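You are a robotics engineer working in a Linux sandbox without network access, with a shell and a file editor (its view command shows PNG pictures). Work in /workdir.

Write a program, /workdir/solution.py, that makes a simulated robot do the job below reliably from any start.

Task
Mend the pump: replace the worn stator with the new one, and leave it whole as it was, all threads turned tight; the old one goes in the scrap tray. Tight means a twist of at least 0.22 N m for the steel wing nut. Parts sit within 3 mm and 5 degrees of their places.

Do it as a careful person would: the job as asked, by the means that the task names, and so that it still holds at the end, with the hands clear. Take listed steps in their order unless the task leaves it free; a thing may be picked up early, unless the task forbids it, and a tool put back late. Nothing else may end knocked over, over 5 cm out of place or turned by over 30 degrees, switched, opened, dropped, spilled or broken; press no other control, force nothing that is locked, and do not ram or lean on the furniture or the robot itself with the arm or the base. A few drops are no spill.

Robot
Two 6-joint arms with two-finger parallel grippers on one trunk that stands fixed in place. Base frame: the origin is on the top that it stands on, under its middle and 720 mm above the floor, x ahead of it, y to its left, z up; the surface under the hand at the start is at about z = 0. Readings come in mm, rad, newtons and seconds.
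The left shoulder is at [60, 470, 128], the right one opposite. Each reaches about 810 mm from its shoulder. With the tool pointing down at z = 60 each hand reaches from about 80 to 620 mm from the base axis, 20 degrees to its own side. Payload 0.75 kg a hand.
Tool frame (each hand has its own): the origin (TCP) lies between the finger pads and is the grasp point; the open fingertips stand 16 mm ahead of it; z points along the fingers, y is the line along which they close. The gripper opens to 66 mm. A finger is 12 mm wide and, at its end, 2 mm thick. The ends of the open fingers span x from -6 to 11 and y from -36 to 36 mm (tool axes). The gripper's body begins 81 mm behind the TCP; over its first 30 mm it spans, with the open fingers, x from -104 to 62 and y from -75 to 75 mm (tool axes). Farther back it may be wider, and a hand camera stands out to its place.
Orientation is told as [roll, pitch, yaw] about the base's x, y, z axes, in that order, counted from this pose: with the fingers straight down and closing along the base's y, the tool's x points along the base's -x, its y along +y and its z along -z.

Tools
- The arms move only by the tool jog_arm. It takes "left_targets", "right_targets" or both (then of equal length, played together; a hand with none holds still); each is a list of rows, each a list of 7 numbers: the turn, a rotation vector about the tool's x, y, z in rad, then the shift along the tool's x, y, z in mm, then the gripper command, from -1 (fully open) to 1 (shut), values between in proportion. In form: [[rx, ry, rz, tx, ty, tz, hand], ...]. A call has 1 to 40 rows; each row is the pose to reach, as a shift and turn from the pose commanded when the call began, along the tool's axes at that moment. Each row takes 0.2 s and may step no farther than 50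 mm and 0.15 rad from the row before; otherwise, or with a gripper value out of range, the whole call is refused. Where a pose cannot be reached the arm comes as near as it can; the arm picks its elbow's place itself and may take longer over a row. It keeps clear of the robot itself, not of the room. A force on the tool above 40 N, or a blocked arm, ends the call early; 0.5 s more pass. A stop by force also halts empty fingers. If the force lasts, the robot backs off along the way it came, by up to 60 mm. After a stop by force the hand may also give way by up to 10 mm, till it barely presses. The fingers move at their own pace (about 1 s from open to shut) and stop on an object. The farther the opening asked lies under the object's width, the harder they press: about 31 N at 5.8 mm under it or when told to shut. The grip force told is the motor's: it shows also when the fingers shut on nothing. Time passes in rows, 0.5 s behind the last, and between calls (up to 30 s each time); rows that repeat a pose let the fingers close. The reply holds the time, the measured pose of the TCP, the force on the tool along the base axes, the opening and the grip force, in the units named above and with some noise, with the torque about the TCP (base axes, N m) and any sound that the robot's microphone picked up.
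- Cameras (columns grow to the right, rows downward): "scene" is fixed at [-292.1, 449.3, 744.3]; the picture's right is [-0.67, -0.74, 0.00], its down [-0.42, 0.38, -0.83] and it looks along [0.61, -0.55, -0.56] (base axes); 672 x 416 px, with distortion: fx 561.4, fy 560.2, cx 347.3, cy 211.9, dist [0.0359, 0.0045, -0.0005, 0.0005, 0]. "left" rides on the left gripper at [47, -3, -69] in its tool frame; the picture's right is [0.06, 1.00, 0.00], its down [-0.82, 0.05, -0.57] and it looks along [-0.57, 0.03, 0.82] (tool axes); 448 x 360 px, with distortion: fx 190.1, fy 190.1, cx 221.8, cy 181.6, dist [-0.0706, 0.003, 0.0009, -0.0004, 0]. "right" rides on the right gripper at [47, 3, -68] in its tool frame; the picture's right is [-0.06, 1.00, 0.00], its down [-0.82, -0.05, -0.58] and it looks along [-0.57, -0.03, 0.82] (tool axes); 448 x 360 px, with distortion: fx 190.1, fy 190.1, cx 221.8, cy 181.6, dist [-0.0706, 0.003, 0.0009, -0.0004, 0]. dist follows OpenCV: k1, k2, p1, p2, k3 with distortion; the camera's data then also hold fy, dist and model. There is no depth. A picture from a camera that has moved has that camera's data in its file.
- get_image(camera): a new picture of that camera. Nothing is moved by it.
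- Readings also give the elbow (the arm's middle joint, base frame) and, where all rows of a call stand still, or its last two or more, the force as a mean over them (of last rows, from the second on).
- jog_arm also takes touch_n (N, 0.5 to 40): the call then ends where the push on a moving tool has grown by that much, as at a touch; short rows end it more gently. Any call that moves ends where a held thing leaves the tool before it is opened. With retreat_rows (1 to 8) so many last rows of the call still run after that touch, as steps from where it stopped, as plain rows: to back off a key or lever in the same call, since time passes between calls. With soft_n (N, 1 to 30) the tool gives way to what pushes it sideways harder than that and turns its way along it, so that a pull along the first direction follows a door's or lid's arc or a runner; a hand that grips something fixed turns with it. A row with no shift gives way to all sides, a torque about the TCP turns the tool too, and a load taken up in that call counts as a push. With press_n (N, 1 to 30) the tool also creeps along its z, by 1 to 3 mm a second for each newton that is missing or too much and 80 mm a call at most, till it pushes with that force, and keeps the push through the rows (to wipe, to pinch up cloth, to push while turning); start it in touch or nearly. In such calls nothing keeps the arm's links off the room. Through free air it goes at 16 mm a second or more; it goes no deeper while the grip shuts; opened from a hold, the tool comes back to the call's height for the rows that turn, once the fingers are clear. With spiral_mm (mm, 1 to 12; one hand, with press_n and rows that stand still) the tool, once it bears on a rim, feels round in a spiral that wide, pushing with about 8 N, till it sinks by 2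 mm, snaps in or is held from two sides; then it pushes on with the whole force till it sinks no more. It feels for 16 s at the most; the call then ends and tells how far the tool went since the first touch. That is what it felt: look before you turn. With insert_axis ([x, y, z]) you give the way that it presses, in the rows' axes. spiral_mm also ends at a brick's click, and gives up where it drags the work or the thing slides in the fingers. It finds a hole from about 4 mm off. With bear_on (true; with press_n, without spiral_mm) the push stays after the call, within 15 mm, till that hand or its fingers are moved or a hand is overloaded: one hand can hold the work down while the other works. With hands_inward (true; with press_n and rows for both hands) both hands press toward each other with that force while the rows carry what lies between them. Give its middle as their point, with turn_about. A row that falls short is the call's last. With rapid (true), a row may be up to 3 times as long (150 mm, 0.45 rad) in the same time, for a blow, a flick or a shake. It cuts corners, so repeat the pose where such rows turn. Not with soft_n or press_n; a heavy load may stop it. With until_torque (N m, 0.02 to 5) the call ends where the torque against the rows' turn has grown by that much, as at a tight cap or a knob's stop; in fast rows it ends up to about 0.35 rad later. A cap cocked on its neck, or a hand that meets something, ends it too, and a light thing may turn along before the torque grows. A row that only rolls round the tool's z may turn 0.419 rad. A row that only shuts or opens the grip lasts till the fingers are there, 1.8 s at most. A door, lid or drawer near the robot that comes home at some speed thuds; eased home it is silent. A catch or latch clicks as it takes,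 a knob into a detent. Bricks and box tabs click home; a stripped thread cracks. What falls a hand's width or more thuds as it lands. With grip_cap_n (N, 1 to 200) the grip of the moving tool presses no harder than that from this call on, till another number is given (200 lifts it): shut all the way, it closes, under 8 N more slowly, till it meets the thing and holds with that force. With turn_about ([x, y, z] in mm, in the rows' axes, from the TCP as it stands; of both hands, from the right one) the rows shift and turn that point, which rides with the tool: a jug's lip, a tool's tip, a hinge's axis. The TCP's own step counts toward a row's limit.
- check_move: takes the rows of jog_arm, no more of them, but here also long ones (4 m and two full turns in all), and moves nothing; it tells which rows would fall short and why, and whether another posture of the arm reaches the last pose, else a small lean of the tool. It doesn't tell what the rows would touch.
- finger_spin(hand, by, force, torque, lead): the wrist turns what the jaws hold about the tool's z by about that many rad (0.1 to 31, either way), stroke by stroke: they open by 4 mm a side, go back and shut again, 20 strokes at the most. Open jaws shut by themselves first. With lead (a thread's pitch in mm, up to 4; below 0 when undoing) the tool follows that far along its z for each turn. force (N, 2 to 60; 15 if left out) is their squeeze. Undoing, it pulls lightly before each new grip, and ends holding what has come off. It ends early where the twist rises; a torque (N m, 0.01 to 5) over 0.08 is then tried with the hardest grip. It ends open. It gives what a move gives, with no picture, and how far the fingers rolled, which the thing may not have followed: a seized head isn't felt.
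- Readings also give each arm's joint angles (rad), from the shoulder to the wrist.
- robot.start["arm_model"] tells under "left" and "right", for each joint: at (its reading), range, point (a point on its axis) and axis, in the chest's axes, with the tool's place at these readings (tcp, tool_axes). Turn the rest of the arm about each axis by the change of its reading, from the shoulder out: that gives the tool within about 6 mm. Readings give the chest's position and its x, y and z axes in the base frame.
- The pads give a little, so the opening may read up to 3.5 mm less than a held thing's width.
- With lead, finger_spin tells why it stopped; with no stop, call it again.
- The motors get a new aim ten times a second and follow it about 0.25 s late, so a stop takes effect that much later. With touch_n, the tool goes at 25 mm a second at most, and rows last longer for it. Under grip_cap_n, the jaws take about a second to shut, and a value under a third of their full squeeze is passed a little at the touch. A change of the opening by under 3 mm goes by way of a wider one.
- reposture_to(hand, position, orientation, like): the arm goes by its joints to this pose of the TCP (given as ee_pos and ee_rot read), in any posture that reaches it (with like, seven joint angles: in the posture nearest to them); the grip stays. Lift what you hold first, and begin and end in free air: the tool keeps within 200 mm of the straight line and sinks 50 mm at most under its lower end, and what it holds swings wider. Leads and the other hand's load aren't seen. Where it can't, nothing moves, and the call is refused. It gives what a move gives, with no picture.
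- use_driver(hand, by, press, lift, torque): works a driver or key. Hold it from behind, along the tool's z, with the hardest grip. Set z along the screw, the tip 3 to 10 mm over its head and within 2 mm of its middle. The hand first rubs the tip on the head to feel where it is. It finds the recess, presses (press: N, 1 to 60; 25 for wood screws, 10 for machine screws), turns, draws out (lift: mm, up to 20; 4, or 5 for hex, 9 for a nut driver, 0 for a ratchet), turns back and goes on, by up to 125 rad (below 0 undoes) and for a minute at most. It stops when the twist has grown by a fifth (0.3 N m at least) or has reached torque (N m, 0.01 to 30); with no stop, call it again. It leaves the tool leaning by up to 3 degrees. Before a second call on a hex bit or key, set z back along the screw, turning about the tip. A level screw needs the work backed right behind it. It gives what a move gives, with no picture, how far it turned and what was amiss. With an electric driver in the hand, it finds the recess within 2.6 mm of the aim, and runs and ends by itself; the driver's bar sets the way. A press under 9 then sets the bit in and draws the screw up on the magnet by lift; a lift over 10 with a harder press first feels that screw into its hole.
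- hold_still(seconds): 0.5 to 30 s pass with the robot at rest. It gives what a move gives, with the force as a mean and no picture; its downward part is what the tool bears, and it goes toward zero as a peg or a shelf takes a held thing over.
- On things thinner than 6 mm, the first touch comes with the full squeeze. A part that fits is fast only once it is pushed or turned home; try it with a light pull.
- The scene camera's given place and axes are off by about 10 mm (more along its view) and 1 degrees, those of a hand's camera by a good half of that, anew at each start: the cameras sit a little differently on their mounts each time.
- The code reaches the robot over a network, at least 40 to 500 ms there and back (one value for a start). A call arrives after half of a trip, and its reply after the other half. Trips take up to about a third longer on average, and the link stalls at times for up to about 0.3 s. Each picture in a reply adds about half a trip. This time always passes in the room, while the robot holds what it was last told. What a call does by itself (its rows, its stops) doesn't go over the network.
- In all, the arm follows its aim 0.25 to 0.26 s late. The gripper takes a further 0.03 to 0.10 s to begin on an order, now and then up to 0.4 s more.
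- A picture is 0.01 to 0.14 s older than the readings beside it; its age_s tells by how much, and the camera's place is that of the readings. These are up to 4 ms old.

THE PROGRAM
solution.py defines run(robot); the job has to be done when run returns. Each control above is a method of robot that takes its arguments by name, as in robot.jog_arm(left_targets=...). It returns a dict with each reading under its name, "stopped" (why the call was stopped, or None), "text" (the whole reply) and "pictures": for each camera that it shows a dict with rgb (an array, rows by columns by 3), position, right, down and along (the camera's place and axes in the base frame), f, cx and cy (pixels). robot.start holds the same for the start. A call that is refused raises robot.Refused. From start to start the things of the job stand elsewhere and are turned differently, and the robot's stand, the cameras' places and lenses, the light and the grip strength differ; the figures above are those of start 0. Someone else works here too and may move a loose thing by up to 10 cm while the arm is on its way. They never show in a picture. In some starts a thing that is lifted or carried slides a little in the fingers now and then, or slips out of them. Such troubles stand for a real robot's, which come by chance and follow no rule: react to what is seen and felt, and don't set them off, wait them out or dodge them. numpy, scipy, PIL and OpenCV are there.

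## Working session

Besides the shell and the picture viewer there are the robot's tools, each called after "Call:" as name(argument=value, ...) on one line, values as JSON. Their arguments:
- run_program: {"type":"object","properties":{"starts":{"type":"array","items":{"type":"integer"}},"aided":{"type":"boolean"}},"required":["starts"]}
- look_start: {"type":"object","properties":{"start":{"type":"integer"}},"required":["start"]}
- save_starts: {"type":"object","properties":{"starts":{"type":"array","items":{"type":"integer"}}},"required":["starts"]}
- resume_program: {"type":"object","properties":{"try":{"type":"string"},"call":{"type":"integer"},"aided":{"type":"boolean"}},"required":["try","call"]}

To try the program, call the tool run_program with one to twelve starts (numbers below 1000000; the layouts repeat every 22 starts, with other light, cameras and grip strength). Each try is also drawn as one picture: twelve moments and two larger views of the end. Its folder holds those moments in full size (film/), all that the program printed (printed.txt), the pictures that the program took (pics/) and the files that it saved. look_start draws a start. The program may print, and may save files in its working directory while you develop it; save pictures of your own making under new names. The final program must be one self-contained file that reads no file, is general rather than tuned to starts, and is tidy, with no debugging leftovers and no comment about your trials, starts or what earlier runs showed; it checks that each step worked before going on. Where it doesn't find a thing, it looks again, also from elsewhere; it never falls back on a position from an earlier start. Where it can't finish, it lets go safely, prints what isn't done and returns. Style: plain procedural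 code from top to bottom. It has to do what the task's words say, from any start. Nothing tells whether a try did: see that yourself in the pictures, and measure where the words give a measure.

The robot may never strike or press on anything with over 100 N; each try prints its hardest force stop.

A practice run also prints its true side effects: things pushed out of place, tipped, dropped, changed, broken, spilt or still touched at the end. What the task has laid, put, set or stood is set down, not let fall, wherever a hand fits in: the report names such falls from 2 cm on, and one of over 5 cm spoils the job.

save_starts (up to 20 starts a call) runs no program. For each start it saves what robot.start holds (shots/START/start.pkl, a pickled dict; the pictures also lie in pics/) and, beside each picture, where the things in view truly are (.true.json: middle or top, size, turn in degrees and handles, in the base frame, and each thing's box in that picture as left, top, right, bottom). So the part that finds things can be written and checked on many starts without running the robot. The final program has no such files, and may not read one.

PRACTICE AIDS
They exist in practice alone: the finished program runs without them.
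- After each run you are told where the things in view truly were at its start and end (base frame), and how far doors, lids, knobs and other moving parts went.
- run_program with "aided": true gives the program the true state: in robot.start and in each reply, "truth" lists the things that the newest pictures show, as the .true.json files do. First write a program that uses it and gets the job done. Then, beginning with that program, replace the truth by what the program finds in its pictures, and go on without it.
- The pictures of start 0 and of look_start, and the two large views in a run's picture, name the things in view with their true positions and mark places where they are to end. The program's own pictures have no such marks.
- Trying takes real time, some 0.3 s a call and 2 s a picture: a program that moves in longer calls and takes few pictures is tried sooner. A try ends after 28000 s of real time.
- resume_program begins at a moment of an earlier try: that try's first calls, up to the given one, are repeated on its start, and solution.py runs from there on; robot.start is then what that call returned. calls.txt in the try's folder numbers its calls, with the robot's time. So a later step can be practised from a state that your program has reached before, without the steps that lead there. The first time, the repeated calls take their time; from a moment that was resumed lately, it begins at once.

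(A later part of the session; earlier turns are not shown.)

```bash
cd /workdir; cat src/f2_see.py src/g_room.py
```

```text
# ---------------------------------------------------------------- seeing with the hands' cameras

def photograph(job, camera):
    picture = dict(job["robot"].get_image(camera=camera)["pictures"][camera])
    picture["camera"] = told_camera(picture)
    return picture


def hand_picture(arm):
    picture = photograph(arm["job"], arm["name"])
    picture["blind"] = finger_mask(picture, arm["mount"], opening_of(arm))
    picture["camera"] = tool_pose(arm) @ arm["mount"]
    return picture


def calibrate_mount(arm):
    """The hand camera's true place on the gripper, from the outline of the fingers, and its match."""
    pictures, fingers = [], []
    for opening in (40.0, 66.0):
        set_jaws(arm, opening, rows=4)
        pictures.append(photograph(arm["job"], arm["name"]))
        fingers.append(finger_shape(opening_of(arm)))
    told = inverse(pictures[-1]["camera"]) @ read_pose(arm)
    offsets = grid([0], [0], [0], np.arange(-16, 17, 1.5), np.arange(-16, 17, 1.5), np.arange(-26, 27, 2.0))
    scores = sum(edge_scores(p, f["edges"][::3], twists(offsets) @ told) for p, f in zip(pictures, fingers))
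    found = []
    for k in np.argsort(-scores)[:3]:
        q, matches = fit(pictures, lambda q: [[(f, twist(q) @ told)] for f in fingers],
                         [0.01] * 3 + [10.0] * 3, start=offsets[k])
        found.append((matches[0][1], inverse(twist(q) @ told)))
    return best_of(found)


def lying(job, *places):
    return [part for part in job["parts"].values() if part["where"] in places]


def seat_of(job, part):
    return job["pump"] @ shift(0, part["rod"], SEAT[part["kind"]])


def pump_scene(job):
    """The pump and the parts on it, with their poses in the base frame."""
    return [(SHAPES["pump"], job["pump"])] + [(SHAPES[p["kind"]], p["pose"]) for p in lying(job, "pump")]


def screens(arm, picture, things):
    """These things and the held part as shapes that only hide, in the camera's frame."""
    hiding = viewed(picture, things)
    if arm["held"]:
        hiding.append((SHAPES[arm["held"]["kind"]], inverse(arm["mount"]) @ arm["hold"]))
    return [(shape(solids=body["solids"]), pose) for body, pose in hiding]


def sight_pump(arm, picture, wide):
    """How well the pump's edges match in a picture, and the camera's pose that follows from them."""
    scene, guess = pump_scene(arm["job"]), picture["camera"]
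    hiding = screens(arm, picture, [(SHAPES[p["kind"]], p["pose"]) for p in lying(arm["job"], "bench")])
    seen = in_sight(picture, viewed(picture, scene) + hiding)
    edges = np.vstack([placed(e, pose) for e, (_, pose) in zip(seen, scene)])
    if len(seen[0]) < 70 or len(edges) < 130:
        return None
    starts = [(0.0, inverse(guess))]
    if wide:
        pans = np.arange(-0.16, 0.161, 0.009)
        turns = twists(grid(pans, pans, [-0.07, 0, 0.07], [0], [0], [0]))
        for offset in np.vstack([np.zeros(3), 14 * np.eye(3), -14 * np.eye(3)]):
            poses = turns @ shift(*offset) @ inverse(guess)
            scores = edge_scores(picture, edges[::4], poses)
            starts.append((scores.max(), poses[scores.argmax()]))
    pivot = shift(*carry(inverse(guess) @ arm["job"]["pump"], [0, 0, 90]))
    found = []
    for _, start in sorted(starts, key=lambda entry: -entry[0]):
        def view(q):
            return pivot @ twist(q) @ inverse(pivot) @ start
        q, matches = fit([picture], lambda q: [[(body, view(q) @ pose) for body, pose in scene] + hiding],
                         [0.05] * 3 + [10.0] * 3 if wide else [0.01] * 3 + [2.0] * 3,
                         reaches=(5, 4, 3, 2, 1.5, 1, 1) if wide else (3, 2, 1.5, 1, 1))
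        found.append((share(matches), inverse(view(q))))
        if share(matches) > 0.7:
            break
    return best_of(found)


def look(arm):
    """Takes a picture and, if it shows the pump, learns from it where the hand truly is."""
    picture = hand_picture(arm)
    practised = len(arm["fixes"]) >= 5
    for wide in (False, True) if len(arm["fixes"]) >= 2 else (True,):
        found = sight_pump(arm, picture, wide)
        if found is None:
            trace('    look', arm['name'], 'too little of the pump')  #dev
            break
        match, camera = found
        surprise = gap(picture["camera"], camera)
        trace('    look', arm['name'], wide, match, np.degrees(surprise[:3]), surprise[3:])  #dev
        odd = practised and (length(surprise[:3]) > 0.03 or length(surprise[3:]) > 7)
        if match > (0.75 if odd else 0.62):
            learn(arm, camera @ inverse(arm["mount"]))
            picture["camera"] = camera
            break
    keep_picture(arm, picture)  #dev
    return picture


def others(job, part):
    """All that stands on the bench but this part, with the poses in the base frame."""
    return [(SHAPES["pump"], job["pump"])] + [
        (SHAPES[p["kind"]], p["pose"]) for p in lying(job, "pump", "bench") if p is not part]


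def recognise(arm, picture, part, poses, least=SURE, allowed=lambda pose: True):
    """Takes the best of these poses for the part's, if the picture bears it out."""
    hiding = screens(arm, picture, others(arm["job"], part))
    found = [match_part(picture, part, pose, hiding) for pose in poses if allowed(pose)]
    match, pose = best_of([(0.0, None)] + [entry for entry in found if allowed(entry[1])])
    trace('    recognise', part['name'], len(poses), match, pose is not None and pose[:3, 3], pose is not None and np.degrees([yaw_of(level(pose)), np.arccos(pose[2, 2])]))  #dev
    if match > least:
        part["pose"] = pose if fallen(pose) else level(pose)
    return match > least


def in_place(arm, picture, part):
    """Whether the picture shows the part at or close to its last place, which is then updated."""
    kind, pose = part["kind"], part["pose"]
    period, radius = 0.0 if fallen(pose) else PERIOD[kind], 1.0 if part["where"] == "pump" else 12.0
    return recognise(arm, picture, part, [pose]) or recognise(
        arm, picture, part, likely_poses(picture, kind, period, pose, radius))


def on_pump(arm, picture, part):
    """Whether the picture shows the part in its seat or, if it is a nut, anywhere on its rod."""
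    kind, seat = part["kind"], seat_of(arm["job"], part)
    poses = [likely_poses(picture, kind, PERIOD[kind], shift(z=z) @ seat, 1.0)[0]
             for z in (np.arange(0, 11, 1.5) if kind == "nut" else [0.0])]
    if recognise(arm, picture, part, poses):
        part["where"] = "pump"
    return part["where"] == "pump"


def plausible(job, picture, part, pose):
    """Whether a part could lie there, is near enough to be told, and was not missed there before."""
    points = part_points(part["kind"])
    return (room([pose], points, blocks(job, part))[0] > -5
            and length((pose - picture["camera"])[:3, 3]) < 9 * np.ptp(points, axis=0).max()
            and all(length((pose - old)[:2, 3]) > 12 or fallen(pose) != fallen(old) for old in part["not_at"]))


def anywhere(arm, picture, part, around, wary=True):
    """Searches a picture for a part on the bench, standing or fallen: by its colour, or else round
    this pose. If wary, a part without a colour has to match better than usual."""
    job, kind = arm["job"], part["kind"]
    if kind in SEAT and part["pose"] is not None:
        if length((part["pose"] - seat_of(job, part))[:2, 3]) < 20 and on_pump(arm, picture, part):
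            return True
    if part["colour"]:
        areas = [(spot, 40.0, 4) for spot in patches(picture, part["colour"], HEIGHT[kind] / 2, 500.0)[:4]]
    else:
        areas = [(around[:2, 3], 135.0, 10)]
    rests = [(np.eye(4), PERIOD[kind])]
    if part["pose"] is not None:
        rests += [(resting(kind, turn([0, tilt, 0]) @ spin(yaw)), 2 * np.pi)
                  for tilt, yaw in ON_SIDE.get(kind, [])]
    blur = 2.0 if kind in ("flange", "tray") or picture["camera"][2, 3] < 200 else 1.0
    poses = [pose for spot, radius, count in areas for rest, period in rests
             for pose in likely_poses(picture, kind, period, shift(*spot), radius, count, blur, rest)]
    least = SURE + 0.1 * (wary and not part["colour"])
    if recognise(arm, picture, part, poses, least, lambda pose: plausible(job, picture, part, pose)):
        part["where"] = "bench"
        return True
    return False


def sight_held(arm, picture):
    """Measures how the held part lies in the hand; tells whether the picture shows it there."""
    body, before = SHAPES[arm["held"]["kind"]], inverse(arm["mount"]) @ arm["hold"]
    starts = [before]
    for wide in (False, True):
        if wide:
            slides = grid([0], np.arange(-0.56, 0.57, 0.08), [0], np.arange(-12, 13), [0], np.arange(-8, 25))
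            slips = inverse(arm["mount"]) @ twists(slides)
            starts = []
            for yaw in np.arange(-0.6, 0.61, 0.15) if PERIOD[arm["held"]["kind"]] else [0.0]:
                poses = slips @ arm["hold"] @ spin(yaw)
                scores = edge_scores(picture, in_sight(picture, [(body, before @ spin(yaw))])[0][::2], poses)
                starts += [(scores[k], poses[k]) for k in np.argsort(-scores)[:12:3]]
            starts = [pose for _, pose in sorted(starts, key=lambda entry: -entry[0])[:5]]
        found = []
        for start in starts:
            q, matches = fit([picture], lambda q: [[(body, start @ twist(q))]], (0.03, 0.03, 0.3, 3.0, 3.0, 3.0))
            found.append((matches[0][1], arm["mount"] @ start @ twist(q)))
        match, hold = best_of(found)
        trace('    held', arm['held']['name'], wide, match, hold[:3, 3], np.degrees(untwist(inverse(arm['hold']) @ hold)[:3]), 'at', (tool_pose(arm) @ hold)[:3, 3])  #dev
        if match > SURE:
            if arm["held"]["kind"] == "nut" and hold[2, 2] < -0.99:
                hold = frame(DOWN @ spin(yaw_of(frame(DOWN) @ hold))[:3, :3], hold[:3, 3])
            arm["hold"] = hold
            return True
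    return False
# ---------------------------------------------------------------- room to move

SAG = 10.0          # how far below its goal a travelling hand may hang
DROOP = {"stator": 16.0, "flange": 10.0, "ring": 2.0, "nut": 0.0}    # what a load adds at full reach


def blocks(job, without=None):
    """The rounded blocks that stand on the bench, apart from those of one part."""
    trunk = shift(*np.mean([arm["errors"][6:8] for arm in job["arms"]], axis=0))
    things = [("trunk", trunk), ("pump", job["pump"])] + [
        (part["kind"], part["pose"]) for part in lying(job, "pump", "bench") if part is not without]
    return [(inverse(level(pose) @ shift(x, y)), *sizes)
            for kind, pose in things for x, y, *sizes in bulk_of(kind, pose)]


def room(poses, points, obstacles, sag=0.0):
    """For each pose, the least distance between the points that ride on it and the obstacles."""
    poses = np.array(poses, np.float32)
    least = np.full(len(poses), np.inf)
    for back, half_x, half_y, rounding, top in obstacles:
        local = back.astype(np.float32) @ poses
        x, y, z = (local[:, :3, :3] @ points.T.astype(np.float32) + local[:, :3, 3:]).transpose(1, 0, 2)
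        beside = np.hypot(np.maximum(np.abs(x) - half_x, 0), np.maximum(np.abs(y) - half_y, 0)) - rounding
        above = z - top - sag
        apart = np.hypot(np.maximum(beside, 0), np.maximum(above, 0)) + np.minimum(np.maximum(beside, above), 0)
        least = np.minimum(least, apart.min(axis=1))
    return least


def droop(arm, pose):
    """How much lower the hand hangs at this pose for what it holds."""
    reach = length(pose[:2, 3] - shoulder(arm)[:2]) / 600
    return DROOP[arm["held"]["kind"]] * reach ** 2 if arm["held"] else 0.0


def halfway(arm, start, end, t):
    """The pose at the share t of the way, with the wrist kept within its range."""
    sweep = (wrap(bearing(arm, end[:3, 3]) - bearing(arm, start[:3, 3]))
             - wrist_for(arm, end)[1] + wrist_for(arm, start)[1])
    swing = untwist(inverse(spin(sweep) @ start) @ end)[:3]
    return frame((spin(sweep * t) @ start @ turn(swing * t))[:3, :3], start[:3, 3] + t * (end[:3, 3] - start[:3, 3]))


def raised(arm, pose, height):
    """The pose lifted to that height, or as near to it as the arm reaches."""
    joint = wrist_place(arm, pose)
    headroom = np.sqrt(max(STRETCH ** 2 - length(joint[:2]) ** 2, 0)) - joint[2] - droop(arm, pose)
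    return shift(z=max(min(height - pose[2, 3], headroom), 0)) @ pose


def spans_of(stops):
    return [length(b[:3, 3] - a[:3, 3]) + 60 * length(gap(a, b)[:3]) for a, b in zip(stops, stops[1:])]


def route_cost(arm, stops, points, obstacles):
    """The length of a route, each bit counting the more the tighter, lower or farther out it is."""
    poses, spans = [], []
    for start, end, span in zip(stops, stops[1:], spans_of(stops)):
        count = int(span / 18) + 1
        poses += [halfway(arm, start, end, (k + 0.5) / count) for k in range(count)]
        spans += [span / count] * count
    tight = np.maximum(28 - room(poses, points, obstacles, SAG), 0)
    low = np.maximum(95 - np.array([carry(pose, points)[:, 2].min() for pose in poses]), 0)
    far = np.maximum([-slack(arm, shift(z=droop(arm, pose)) @ pose) for pose in poses], 0)
    return float(spans @ (1 + (tight / 8) ** 3 + low / 8 + far ** 2))


def best_route(arm, goal):
    """The stops of a way to the goal that keeps the hand, with what it holds, clear of things."""
    job, start = arm["job"], tool_pose(arm)
    points, obstacles = hand_points(opening_of(arm)), blocks(job)
    if arm["held"]:
        points = np.vstack([points, carry(arm["hold"], part_points(arm["held"]["kind"]))])
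    routes = [[start, goal]]
    for height in range(120, 301, 35):
        first, last = raised(arm, start, height), raised(arm, goal, height)
        routes.append([start, first, last, goal])
        for place in carry(job["pump"], grid([-125, 125], [-110, 0, 110], [0])):
            middle = frame(halfway(arm, first, last, 0.5)[:3, :3], place)
            routes.append([start, first, raised(arm, middle, height), last, goal])
    best = (np.inf, None)
    for stops in routes:
        if sum(spans_of(stops)) < best[0]:
            best = min(best, (route_cost(arm, stops, points, obstacles), stops), key=lambda entry: entry[0])
    trace('    travel', arm['name'], *[s[:3, 3] for s in best[1]], 'head', np.degrees(heading_of(goal)), 'room', min(room([halfway(arm, a, b, t) for a, b in zip(best[1], best[1][1:]) for t in np.linspace(0, 1, 20)], points, obstacles)), 'slack', slack(arm, goal))  #dev
    return best[1]


def steer(arm, goal):
    for _ in range(3):
        stops = best_route(arm, goal)
        stopped = move(arm, *[shift(z=5 + droop(arm, b)) @ b for a, b in zip(stops, stops[1:])
                              if length(gap(a, b)) > 0.01])
        trace('      arrived', stopped, gap(goal, tool_pose(arm))[3:], 'aim-read', gap(read_pose(arm), arm['aim'])[3:], 'droop', droop(arm, goal))  #dev
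        check_hold(arm)
        if not stopped:
            return
        rise(arm, 25)
    raise Unfinished(f"the {arm['name']} arm's way is blocked")


def resting_pose(arm):
    return pointing(arm["points"][1] + [170, -170 * arm["side"], 170], -1.2 * arm["side"])


def travel(arm, goal):
    """Steers a hand to the goal, after the other has made way."""
    other, arm["job"]["working"] = arm["job"]["working"], arm
    if other is not None and other is not arm:
        steer(other, resting_pose(other))
    steer(arm, goal)


def ease(arm, poses, opening, lift, without=None):
    """How well these tool poses suit: room round the hand, reach to spare when raised by lift, a
    wrist near its middle and, for a leaning hand, no unknown thing under it."""
    job, points = arm["job"], hand_points(opening)
    bends, rolls = np.abs([wrist_for(arm, pose) for pose in poses]).T
    radii = np.array([length(wrist_place(arm, pose)[:2]) for pose in poses])
    strained = (rolls > 2.6) | (bends < 0.45) | (bends > 2.0) | (radii < 210)
    spare = np.array([slack(arm, shift(z=lift) @ pose) for pose in poses])
    free = room(poses, points, blocks(job, without))
    gaps = np.array([job["clutter"].query(carry(pose, points[::9])[:, :2])[0] for pose in poses])
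    unknown = np.mean(gaps < 12, axis=1) * [length(pose[:2, 2]) for pose in poses]
    return (np.minimum(free, 22) + 3 * np.minimum(free - 6, 0) + 0.2 * np.minimum(spare, 25)
            + 3 * np.minimum(spare, 0) - 1.5 * rolls - 100 * strained - 80 * unknown)
```

```bash
cd /workdir; cat src/h_handle.py
```

```text
# ---------------------------------------------------------------- picking and placing

# A grip: its height on the part's axis, how far the fingertips pass that point, and its width.
# Side grips take a fallen part; that of a nut is by the tips of its wings.
TOP_GRIP = {"nut": (3.5, 0.0, 14.3), "ring": (5.5, 0.0, 50.8), "stator": (49.0, 0.0, 51.0),
            "flange": (24.0, 0.0, 31.2)}
SIDE_GRIP = {"nut": (17.0, 7.0, 38.0), "stator": (36.0, 14.0, 51.0), "flange": (38.0, 10.0, 31.2)}
STEEPEST = 0.65     # how far the hand can lean without its body meeting the bench
RIGHTING = {"nut": 0.42, "ring": 0.62, "stator": 0.42, "flange": 0.62}  # tilts that parts settle from
EMPTY = 1.3         # the opening under which shut fingers hold nothing
HOVER = 28.0        # how far above the rotor or the rods a part arrives


class Unfinished(Exception):
    """The job cannot go on."""


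class Lost(Exception):
    """A part has left the hand, or its place in it."""


def holds(arm, width):
    return abs(opening_of(arm) - width) < 3.5


def check_hold(arm):
    if arm["held"] and not holds(arm, arm["width"]):
        raise Lost()


def clear_of(width):
    """The opening at which the fingers pass a part of that width."""
    return min(width + 18.0, 66.0)


def slant_of(hold):
    """The angle between the fingers and the axis of the part that they hold."""
    return float(np.arccos(np.clip(-hold[2, 2], -1, 1)))


def hold_at(part, pose):
    """How a part lies in a hand that grips it at this pose. Either end of a stator may be its top."""
    hold = inverse(pose) @ part["pose"]
    if part["kind"] == "stator" and hold[2, 2] > 0:
        return hold @ shift(z=HEIGHT["stator"]) @ turn([np.pi, 0, 0])
    return hold


def take(arm, part):
    """Notes that the hand has a part, which the fingers have centred between them."""
    arm["held"], arm["hold"], arm["width"] = part, hold_at(part, tool_pose(arm)), opening_of(arm)
    arm["hold"][1, 3] = 0.0
    part.update(where="hand", missed=False, not_at=[], barred=[])


def let_go(arm, where):
    part, arm["held"], pose = arm["held"], None, tool_pose(arm) @ arm["hold"]
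    part["pose"], part["where"] = pose if fallen(pose) else level(pose), where
    set_jaws(arm, clear_of(arm["width"]), rows=1)


def grip_of(part, way):
    """The grip for a way of taking a part: a heading, counted from the part's own, a lean and a tilt."""
    closing = spin(yaw_of(level(part["pose"])) + way[0])[:3, 1]
    sideways = abs(closing @ part["pose"][:3, 1]) > 0.7 if part["kind"] == "nut" else fallen(part["pose"])
    return (SIDE_GRIP if sideways else TOP_GRIP)[part["kind"]]


def grasp_pose(part, way=(0.0, 0.0, 0.0)):
    """The tool's pose for taking a part that way, with the fingertips clear of the bench."""
    (heading, lean, tilt), (height, depth, width) = way, grip_of(part, way)
    ahead = 0.6 if width == TOP_GRIP["nut"][2] else FINGERTIP[0]
    middle = shift(*carry(part["pose"], [0, 0, height])) @ spin(yaw_of(level(part["pose"])) + heading)
    hand = middle @ turn([tilt, 0, 0]) @ pointing([0, 0, 0], 0.0, lean) @ shift(-ahead, 0, depth - FINGERTIP[2])
    tips = carry(hand, FINGERTIP + grid([-5, 5], np.array([-0.5, 0.5]) * clear_of(width), [0]))
    return shift(z=max(0.8 - tips[:, 2].min(), 0)) @ hand


def clear_by(part, pose):
    """How far the hand must rise from this pose until the fingertips are well above the part."""
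    top = carry(part["pose"], part_points(part["kind"]))[:, 2].max()
    return max(top, ROD_TOP if part["where"] == "pump" else 0.0) + 22 - carry(pose, FINGERTIP)[2]


def back_off(arm, part):
    rise(arm, clear_by(part, tool_pose(arm)))


def lean_for(arm, part):
    """How far the hand must lean to reach over a part and, if it is a stator, to hold it over the rotor."""
    places = [] if part["kind"] == "nut" else [part["pose"][:3, 3] + 30 * UP]
    if part["kind"] == "stator":
        places.append(carry(arm["job"]["pump"], [0, 0, ROTOR_TOP + HOVER + DROOP["stator"]]))
    for lean in (0.0, 0.1, 0.16, 0.22, 0.28):
        grasps = [grasp_pose(dict(part, pose=shift(*place)), (bearing(arm, place) + 0.3, lean, 0.0))
                  for place in places]
        if all(slack(arm, grasp) > 0 for grasp in grasps):
            break
    return lean


def grasp_choices(arm, part):
    """The ways to take a part, each with its drawback. A nut is best taken along its wings and the
    flange across its length, from straight above; a fallen part with the hand leaning over its top."""
    kind, loose = part["kind"], part["where"] != "pump"
    if fallen(part["pose"]):
        tilts = [0, -0.33, 0.33] if kind == "stator" else [0]
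        ways = grid([0, np.pi], [-STEEPEST, -0.45, -0.25, 0, 0.25], tilts)
        slants = np.array([slant_of(hold_at(part, grasp_pose(part, way))) for way in ways])
        twice = (12 + 5 * np.abs(ways[:, 1])) * (slants > STEEPEST + RIGHTING[kind])
        return list(zip(twice + 20 * np.abs(ways[:, 2]) + 100 * (kind == "flange") * (slants > 1.75), ways))
    headings = [(12 * abs(np.sin(h)) * (kind == "flange"), h) for h in np.arange(24) * np.pi / 12]
    if kind == "nut":
        headings = [(12 * abs(off), h + off) for h in (-np.pi / 2, np.pi / 2) for off in (0.0, -0.3, 0.3)
                    if loose or not off] + [(10.0, 0.0), (10.0, np.pi)] * loose
    lean = lean_for(arm, part)
    leans = [(0.0, lean)] + [(8 + 10 * abs(more), lean + more) for more in (-0.5, -0.34, -0.17, 0.17, 0.34, 0.5)
                             if loose and lean + more < STEEPEST]
    return [(first + second, (heading, lean, 0.0)) for first, heading in headings for second, lean in leans]


def grasp_room(job, part, way):
    opening = clear_of(grip_of(part, way)[2])
    return room([grasp_pose(part, way)], hand_points(opening), blocks(job, part))[0]


def plan_grasp(arm, part):
    """The way that suits best to take a part by."""
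    found = []
    for drawback, way in grasp_choices(arm, part):
        pose = grasp_pose(part, way)
        barred = any(abs(wrap(way[0] - old[0])) + 2 * abs(way[2] - old[2]) < 0.5 for old in part["barred"])
        score = ease(arm, [pose], clear_of(grip_of(part, way)[2]), clear_by(part, pose), part)[0]
        found.append((score - drawback - 15 * barred, way))
    return best_of(found)[1]


def view_pose(arm, place, aside=0.0, height=250.0):
    """A pose from which the hand's camera sees this place of the bench, ahead of the fingers."""
    obstacles = blocks(arm["job"])
    for heading, back in grid(bearing(arm, place) + aside * np.array([1, 0.5, 0]), np.arange(20, 300, 10)):
        pose = shift(*place[:2], height) @ spin(heading) @ pointing([-back, 0, 0], 0.0)
        if slack(arm, pose) > 5 and room([pose], hand_points(66.0), obstacles)[0] > 30:
            return pose
    return resting_pose(arm)


def nearest_arm(job, pose):
    return min(job["arms"], key=lambda arm: length(shoulder(arm)[:2] - pose[:2, 3]))


def hunt(job, part):
    """Looks for a part round its last place, from ever other sides, and then all over the bench."""
    last = job["pump"] if part["pose"] is None else part["pose"]
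    places = [job["pump"] @ shift(x, y) for x, y in grid([-120, 0, 120], np.arange(-300, 301, 120))]
    views = [(place, 0.0) for place in sorted(places, key=lambda place: length((place - last)[:2, 3]))]
    if part["pose"] is not None:
        views = [(last, aside) for aside in (0.0, 1.2, -1.2)] + views
    for wary in (True, False):
        for place, aside in views:
            arm = nearest_arm(job, place)
            travel(arm, view_pose(arm, place[:3, 3], aside, 200.0 if part["kind"] == "nut" else 250.0))
            if not arm["held"]:
                set_jaws(arm, 66.0, rows=1)
            if anywhere(arm, look(arm), part, place, wary):
                return
        part["not_at"] = []
    raise Unfinished(f"the {part['name']} is not to be found")


def find_again(arm, picture, part):
    """Searches for a part that the picture does not show in its place."""
    part["not_at"] = part["not_at"][-2:] + [part["pose"]] if part["missed"] else []
    part["missed"] = True
    if not anywhere(arm, picture, part, part["pose"]):
        hunt(arm["job"], part)


def come_over(arm, part, way):
    """Brings the open hand over a part and looks at it twice; tells whether the way is still good."""
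    space, expected = grasp_room(arm["job"], part, way), part["pose"][:3, 3]
    trace('    grasp', part['name'], arm['name'], np.degrees(way), 'room', space, 'wrist', wrist_for(arm, grasp_pose(part, way)))  #dev
    if space < -7 or slack(arm, grasp_pose(part, way)) < -15:
        raise Unfinished(f"the {part['name']} lies where the hand cannot get at it")
    set_jaws(arm, clear_of(grip_of(part, way)[2]), rows=1)
    for approach, higher in ((travel, 6), (lower, -14)):
        grasp = grasp_pose(part, way)
        approach(arm, shift(z=clear_by(part, grasp) + higher) @ grasp)
        picture = look(arm)
        if not in_place(arm, picture, part) and part["where"] != "pump":
            find_again(arm, picture, part)
            return False
        if length(part["pose"][:3, 3] - expected) > 25 or grasp_room(arm["job"], part, way) < min(space - 4, 8):
            return False
    return True


def reach_for(arm, part):
    """Brings the open fingers round a part and shuts them; tells whether they hold it."""
    way, empty = plan_grasp(arm, part), False
    if not come_over(arm, part, way):
        return False
    goal, (_, depth, width) = grasp_pose(part, way), grip_of(part, way)
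    for allowance in np.array([1.0, 1.0, 1.3, 1.6]) * (1.5 if part["kind"] == "nut" else 2.5):
        lower(arm, goal)
        ahead, aside, above = gap(goal, tool_pose(arm))[3:] @ spin(heading_of(goal))[:3, :3]
        trace('    at grip', ahead, aside, above, truth_of(arm, part))  #dev
        if above > 10:
            part["barred"].append(way)
            break
        if abs(ahead) < allowance and abs(aside) < 3.0 and abs(above) < max(2.8, 0.6 * depth):
            empty = set_jaws(arm, 0, rows=1) < EMPTY
            trace('    shut', opening_of(arm), width, truth_of(arm, part))  #dev
            if holds(arm, width):
                return True
            set_jaws(arm, clear_of(width), rows=1)
            break
        rise(arm, 14)
    back_off(arm, part)
    if part["where"] != "pump":
        picture = look(arm)
        if empty or not in_place(arm, picture, part):
            find_again(arm, picture, part)
    return False


def check_grip(arm):
    """Takes new bearings and measures the hold again, as a part may slide in the fingers.
    Tells whether the part was seen there."""
    check_hold(arm)
    return sight_held(arm, look(arm))


def lift_to(arm, height):
    """Raises the held part until its underside is at that height."""
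    points = carry(tool_pose(arm) @ arm["hold"], part_points(arm["held"]["kind"]))
    rise(arm, height - points[:, 2].min())
    check_grip(arm)


def pick(arm, part):
    """Takes up a part. One that has fallen over, is out of this hand's reach or can only be taken
    awkwardly is first stood in a better place."""
    kind = part["kind"]
    for _ in range(12):
        helper, loose = nearest_arm(arm["job"], part["pose"]), part["where"] != "pump"
        if helper is not arm and loose and slack(arm, shift(z=40) @ grasp_pose(part)) < 0:
            pick(helper, part)
            park(helper, arm)
        elif reach_for(arm, part):
            take(arm, part)
            handy = slant_of(arm["hold"]) < lean_for(arm, part) + 0.12 and holds(arm, TOP_GRIP[kind][2])
            lift_to(arm, 30.0 if loose else ENTRY[kind] + 16)
            if handy or not loose:
                return
            park(arm)
    raise Unfinished(f"the {part['name']} could not be gripped")


def carrying(arm, place):
    """The tool's pose with the held part at this place."""
    return place @ inverse(arm["hold"])


def best_turn(arm, place, lift):
    """The place, turned as suits the hand best as far as the held part's shape allows."""
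    kind = arm["held"]["kind"]
    turns = np.arange(0, 2 * np.pi - 0.01, PERIOD[kind] or np.pi / 12)
    scores = ease(arm, [carrying(arm, place @ spin(t)) for t in turns], clear_of(arm["width"]), lift)
    scores[0] += 10 if PERIOD[kind] else 0
    return place @ spin(turns[scores.argmax()])


def stance(arm):
    """How the held part is to be set down, seen from its spot: upright, or so little tilted that it
    settles by itself, or else on its side to be taken anew."""
    kind, tilt = arm["held"]["kind"], slant_of(arm["hold"]) - STEEPEST
    if tilt <= 0:
        return np.eye(4)
    if tilt > RIGHTING[kind] and kind in ON_SIDE:
        tilt = ON_SIDE[kind][0][0]
    hinge = np.cross(UP, arm["hold"][2, :3])
    return resting(kind, turn(tilt * hinge / length(hinge)))


def parking_place(arm, taker):
    """A bare spot near the pump where the held part can be set down for the taker to pick up."""
    job, part, rest = arm["job"], arm["held"], stance(arm)
    heading = heading_of(carrying(arm, rest))
    if fallen(rest):
        again = grasp_pose(dict(part, pose=rest), (0.0, -STEEPEST, 0.0))
    else:
        heading = np.copysign(np.pi / 2, heading) if part["kind"] == "nut" else heading
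        again = grasp_pose(dict(part, pose=np.eye(4)), (heading, 0.0, 0.0))
    spots = twists(grid([0], [0], [0], np.arange(-180, 181, 12), np.arange(-240, 241, 12), [0]))
    obstacles, found = blocks(job), []
    for yaw in np.arange(12) * np.pi / 6:
        places = job["pump"] @ spots @ spin(yaw)
        hands = carrying(arm, shift(z=70) @ places @ rest)
        reach = np.array([[slack(arm, hand), slack(taker, hand)] for hand in hands])
        within = np.all((reach > 0) & (reach < 280), axis=1)
        places, spare = places[within], np.minimum(reach[within, 1], 90)
        free = room(places @ rest, part_points(part["kind"])[::3], obstacles)
        apart = np.minimum(job["clutter"].query(places[:, :2, 3])[0], 130)
        scores = (np.minimum(free, 45) + 0.5 * apart + 0.15 * spare - 100 * (free < 12)
                  - 0.12 * np.linalg.norm(places[:, :2, 3] - job["pump"][:2, 3], axis=1))
        chosen = np.argsort(-scores)[:120]
        eases = [ease(arm, places[chosen] @ grasp, clear_of(arm["width"]), 70) for grasp in (carrying(arm, rest), again)]
        found += zip(scores[chosen] + np.minimum(*eases), places[chosen])
    score, place = best_of(found + [(0.0, None)])
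    if place is None:
        raise Unfinished(f"there is no room to set the {part['name']} down")
    trace('    parking', score, place[:3, 3], np.degrees([yaw_of(place), np.arccos(rest[2, 2])]), 'wrist', wrist_for(arm, carrying(arm, place @ rest)))  #dev
    return place


def set_down(arm, place):
    """Sets the held part down at this place, which it is above, unless something is in the way."""
    part, allowance = arm["held"], 7.0 if check_grip(arm) else 20.0
    left = lower(arm, carrying(arm, place @ stance(arm)), beyond=allowance + 5)
    check_hold(arm)
    trace('    set down', left, truth_of(arm, part))  #dev
    if abs(left) > allowance:
        rise(arm, 30)
        return False
    let_go(arm, "bench")
    if not fallen(part["pose"]):
        part["pose"][2, 3] = place[2, 3]
    back_off(arm, part)
    picture = look(arm)
    if not in_place(arm, picture, part):
        find_again(arm, picture, part)
    return True


def park(arm, taker=None):
    """Sets the held part down on a free spot of the bench."""
    job = arm["job"]
    for _ in range(4):
        place = parking_place(arm, taker or arm)
        travel(arm, shift(z=40) @ carrying(arm, place @ stance(arm)))
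        if set_down(arm, place):
            return True
        job["clutter"] = KDTree(np.vstack([job["clutter"].data, place[:2, 3]]))
    raise Unfinished(f"the {arm['held']['name']} could not be set down")


def in_tray(job, part):
    middle = carry(inverse(job["parts"]["tray"]["pose"]), middle_of(part["kind"], part["pose"]))
    return part["where"] == "bench" and bool(np.all(np.abs(middle) < [56, 42, 48]))


def scrap(arm):
    """Stands the held stator in the middle of the tray; tells whether it is seen there."""
    job, part = arm["job"], arm["held"]
    tray = job["parts"]["tray"]
    for _ in range(4):
        hunt(job, tray)
        place = best_turn(arm, tray["pose"] @ shift(z=4), 80)
        travel(arm, shift(z=80) @ carrying(arm, place))
        picture = look(arm)
        if not in_place(arm, picture, tray):
            anywhere(arm, picture, tray, place)
        if length(tray["pose"][:2, 3] - place[:2, 3]) < 15 and set_down(arm, place):
            hunt(job, tray)
            return in_tray(job, part)
    return False


# Where to try next, from the aim, when a part has come down on the rim of the rotor or a rod.
FEELING = [(0, 0), (0, 0), (1.5, 0), (-1.5, 0), (0, 1.5), (0, -1.5), (2, 2), (-2, -2), (2, -2), (-2, 2)]


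def enter(arm, place, depth):
    """Feeds the held part onto the rotor or the rods above the place, down to the height depth.
    Tells whether it got more than 2 mm past their ends."""
    entry = ENTRY[arm["held"]["kind"]]

    def at(height, aside=(0, 0)):
        return carrying(arm, shift(*aside, height - place[2, 3]) @ place)

    travel(arm, at(entry + HOVER))
    for aside in FEELING:
        if miss_of(arm, at(entry + 20))[1] < 0:
            rise(arm, -miss_of(arm, at(entry + HOVER))[1])
        check_grip(arm)
        lower(arm, at(entry + 12, aside))
        if not check_grip(arm):
            break
        left = lower(arm, at(depth, aside), 7.0, beyond=4.0)
        check_hold(arm)
        trace('    enter', aside, depth + left, miss_of(arm, at(depth)), truth_of(arm, arm['held']))  #dev
        if depth + left < entry - 2:
            return True
    lift_to(arm, entry + HOVER)
    return False


def seated(arm, picture, part):
    """Whether the picture shows the part in its place on the pump."""
    seen = recognise(arm, picture, part, [part["pose"]])
    trace('    seated', (inverse(seat_of(arm["job"], part)) @ part["pose"])[:3, 3], truth_of(arm, part))  #dev
    return seen and length(part["pose"][:3, 3] - seat_of(arm["job"], part)[:3, 3]) < 2.5


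def fit_on(arm):
    """Puts the held part in its place on the pump; tells whether it sits there."""
    part = arm["held"]
    seat = seat_of(arm["job"], part)
    place = best_turn(arm, seat, ENTRY[part["kind"]] + HOVER - seat[2, 3])
    if not enter(arm, place, seat[2, 3]):
        return False
    for limit in (7.0, 12.0, 18.0):
        if miss_of(arm, carrying(arm, place))[1] > 2.0:
            lower(arm, carrying(arm, place), limit, beyond=3.0)
    check_hold(arm)
    let_go(arm, "pump")
    part["pose"] = place
    back_off(arm, part)
    if seated(arm, look(arm), part):
        return True
    travel(arm, view_pose(arm, seat[:3, 3], 0.5))
    return seated(arm, look(arm), part)


def recover(arm):
    """Sets down the part that the hand still has, or finds the one that has slipped out of it."""
    part, arm["width"] = arm["held"], set_jaws(arm, 0, rows=3)
    if arm["width"] > EMPTY:
        park(arm)
        return
    print(f"The {part['name']} has slipped from the fingers.")
    arm["held"], part["where"], part["pose"] = None, None, shift(*(tool_pose(arm) @ arm["hold"])[:2, 3])
    rise(arm, 40)
    hunt(arm["job"], part)
```

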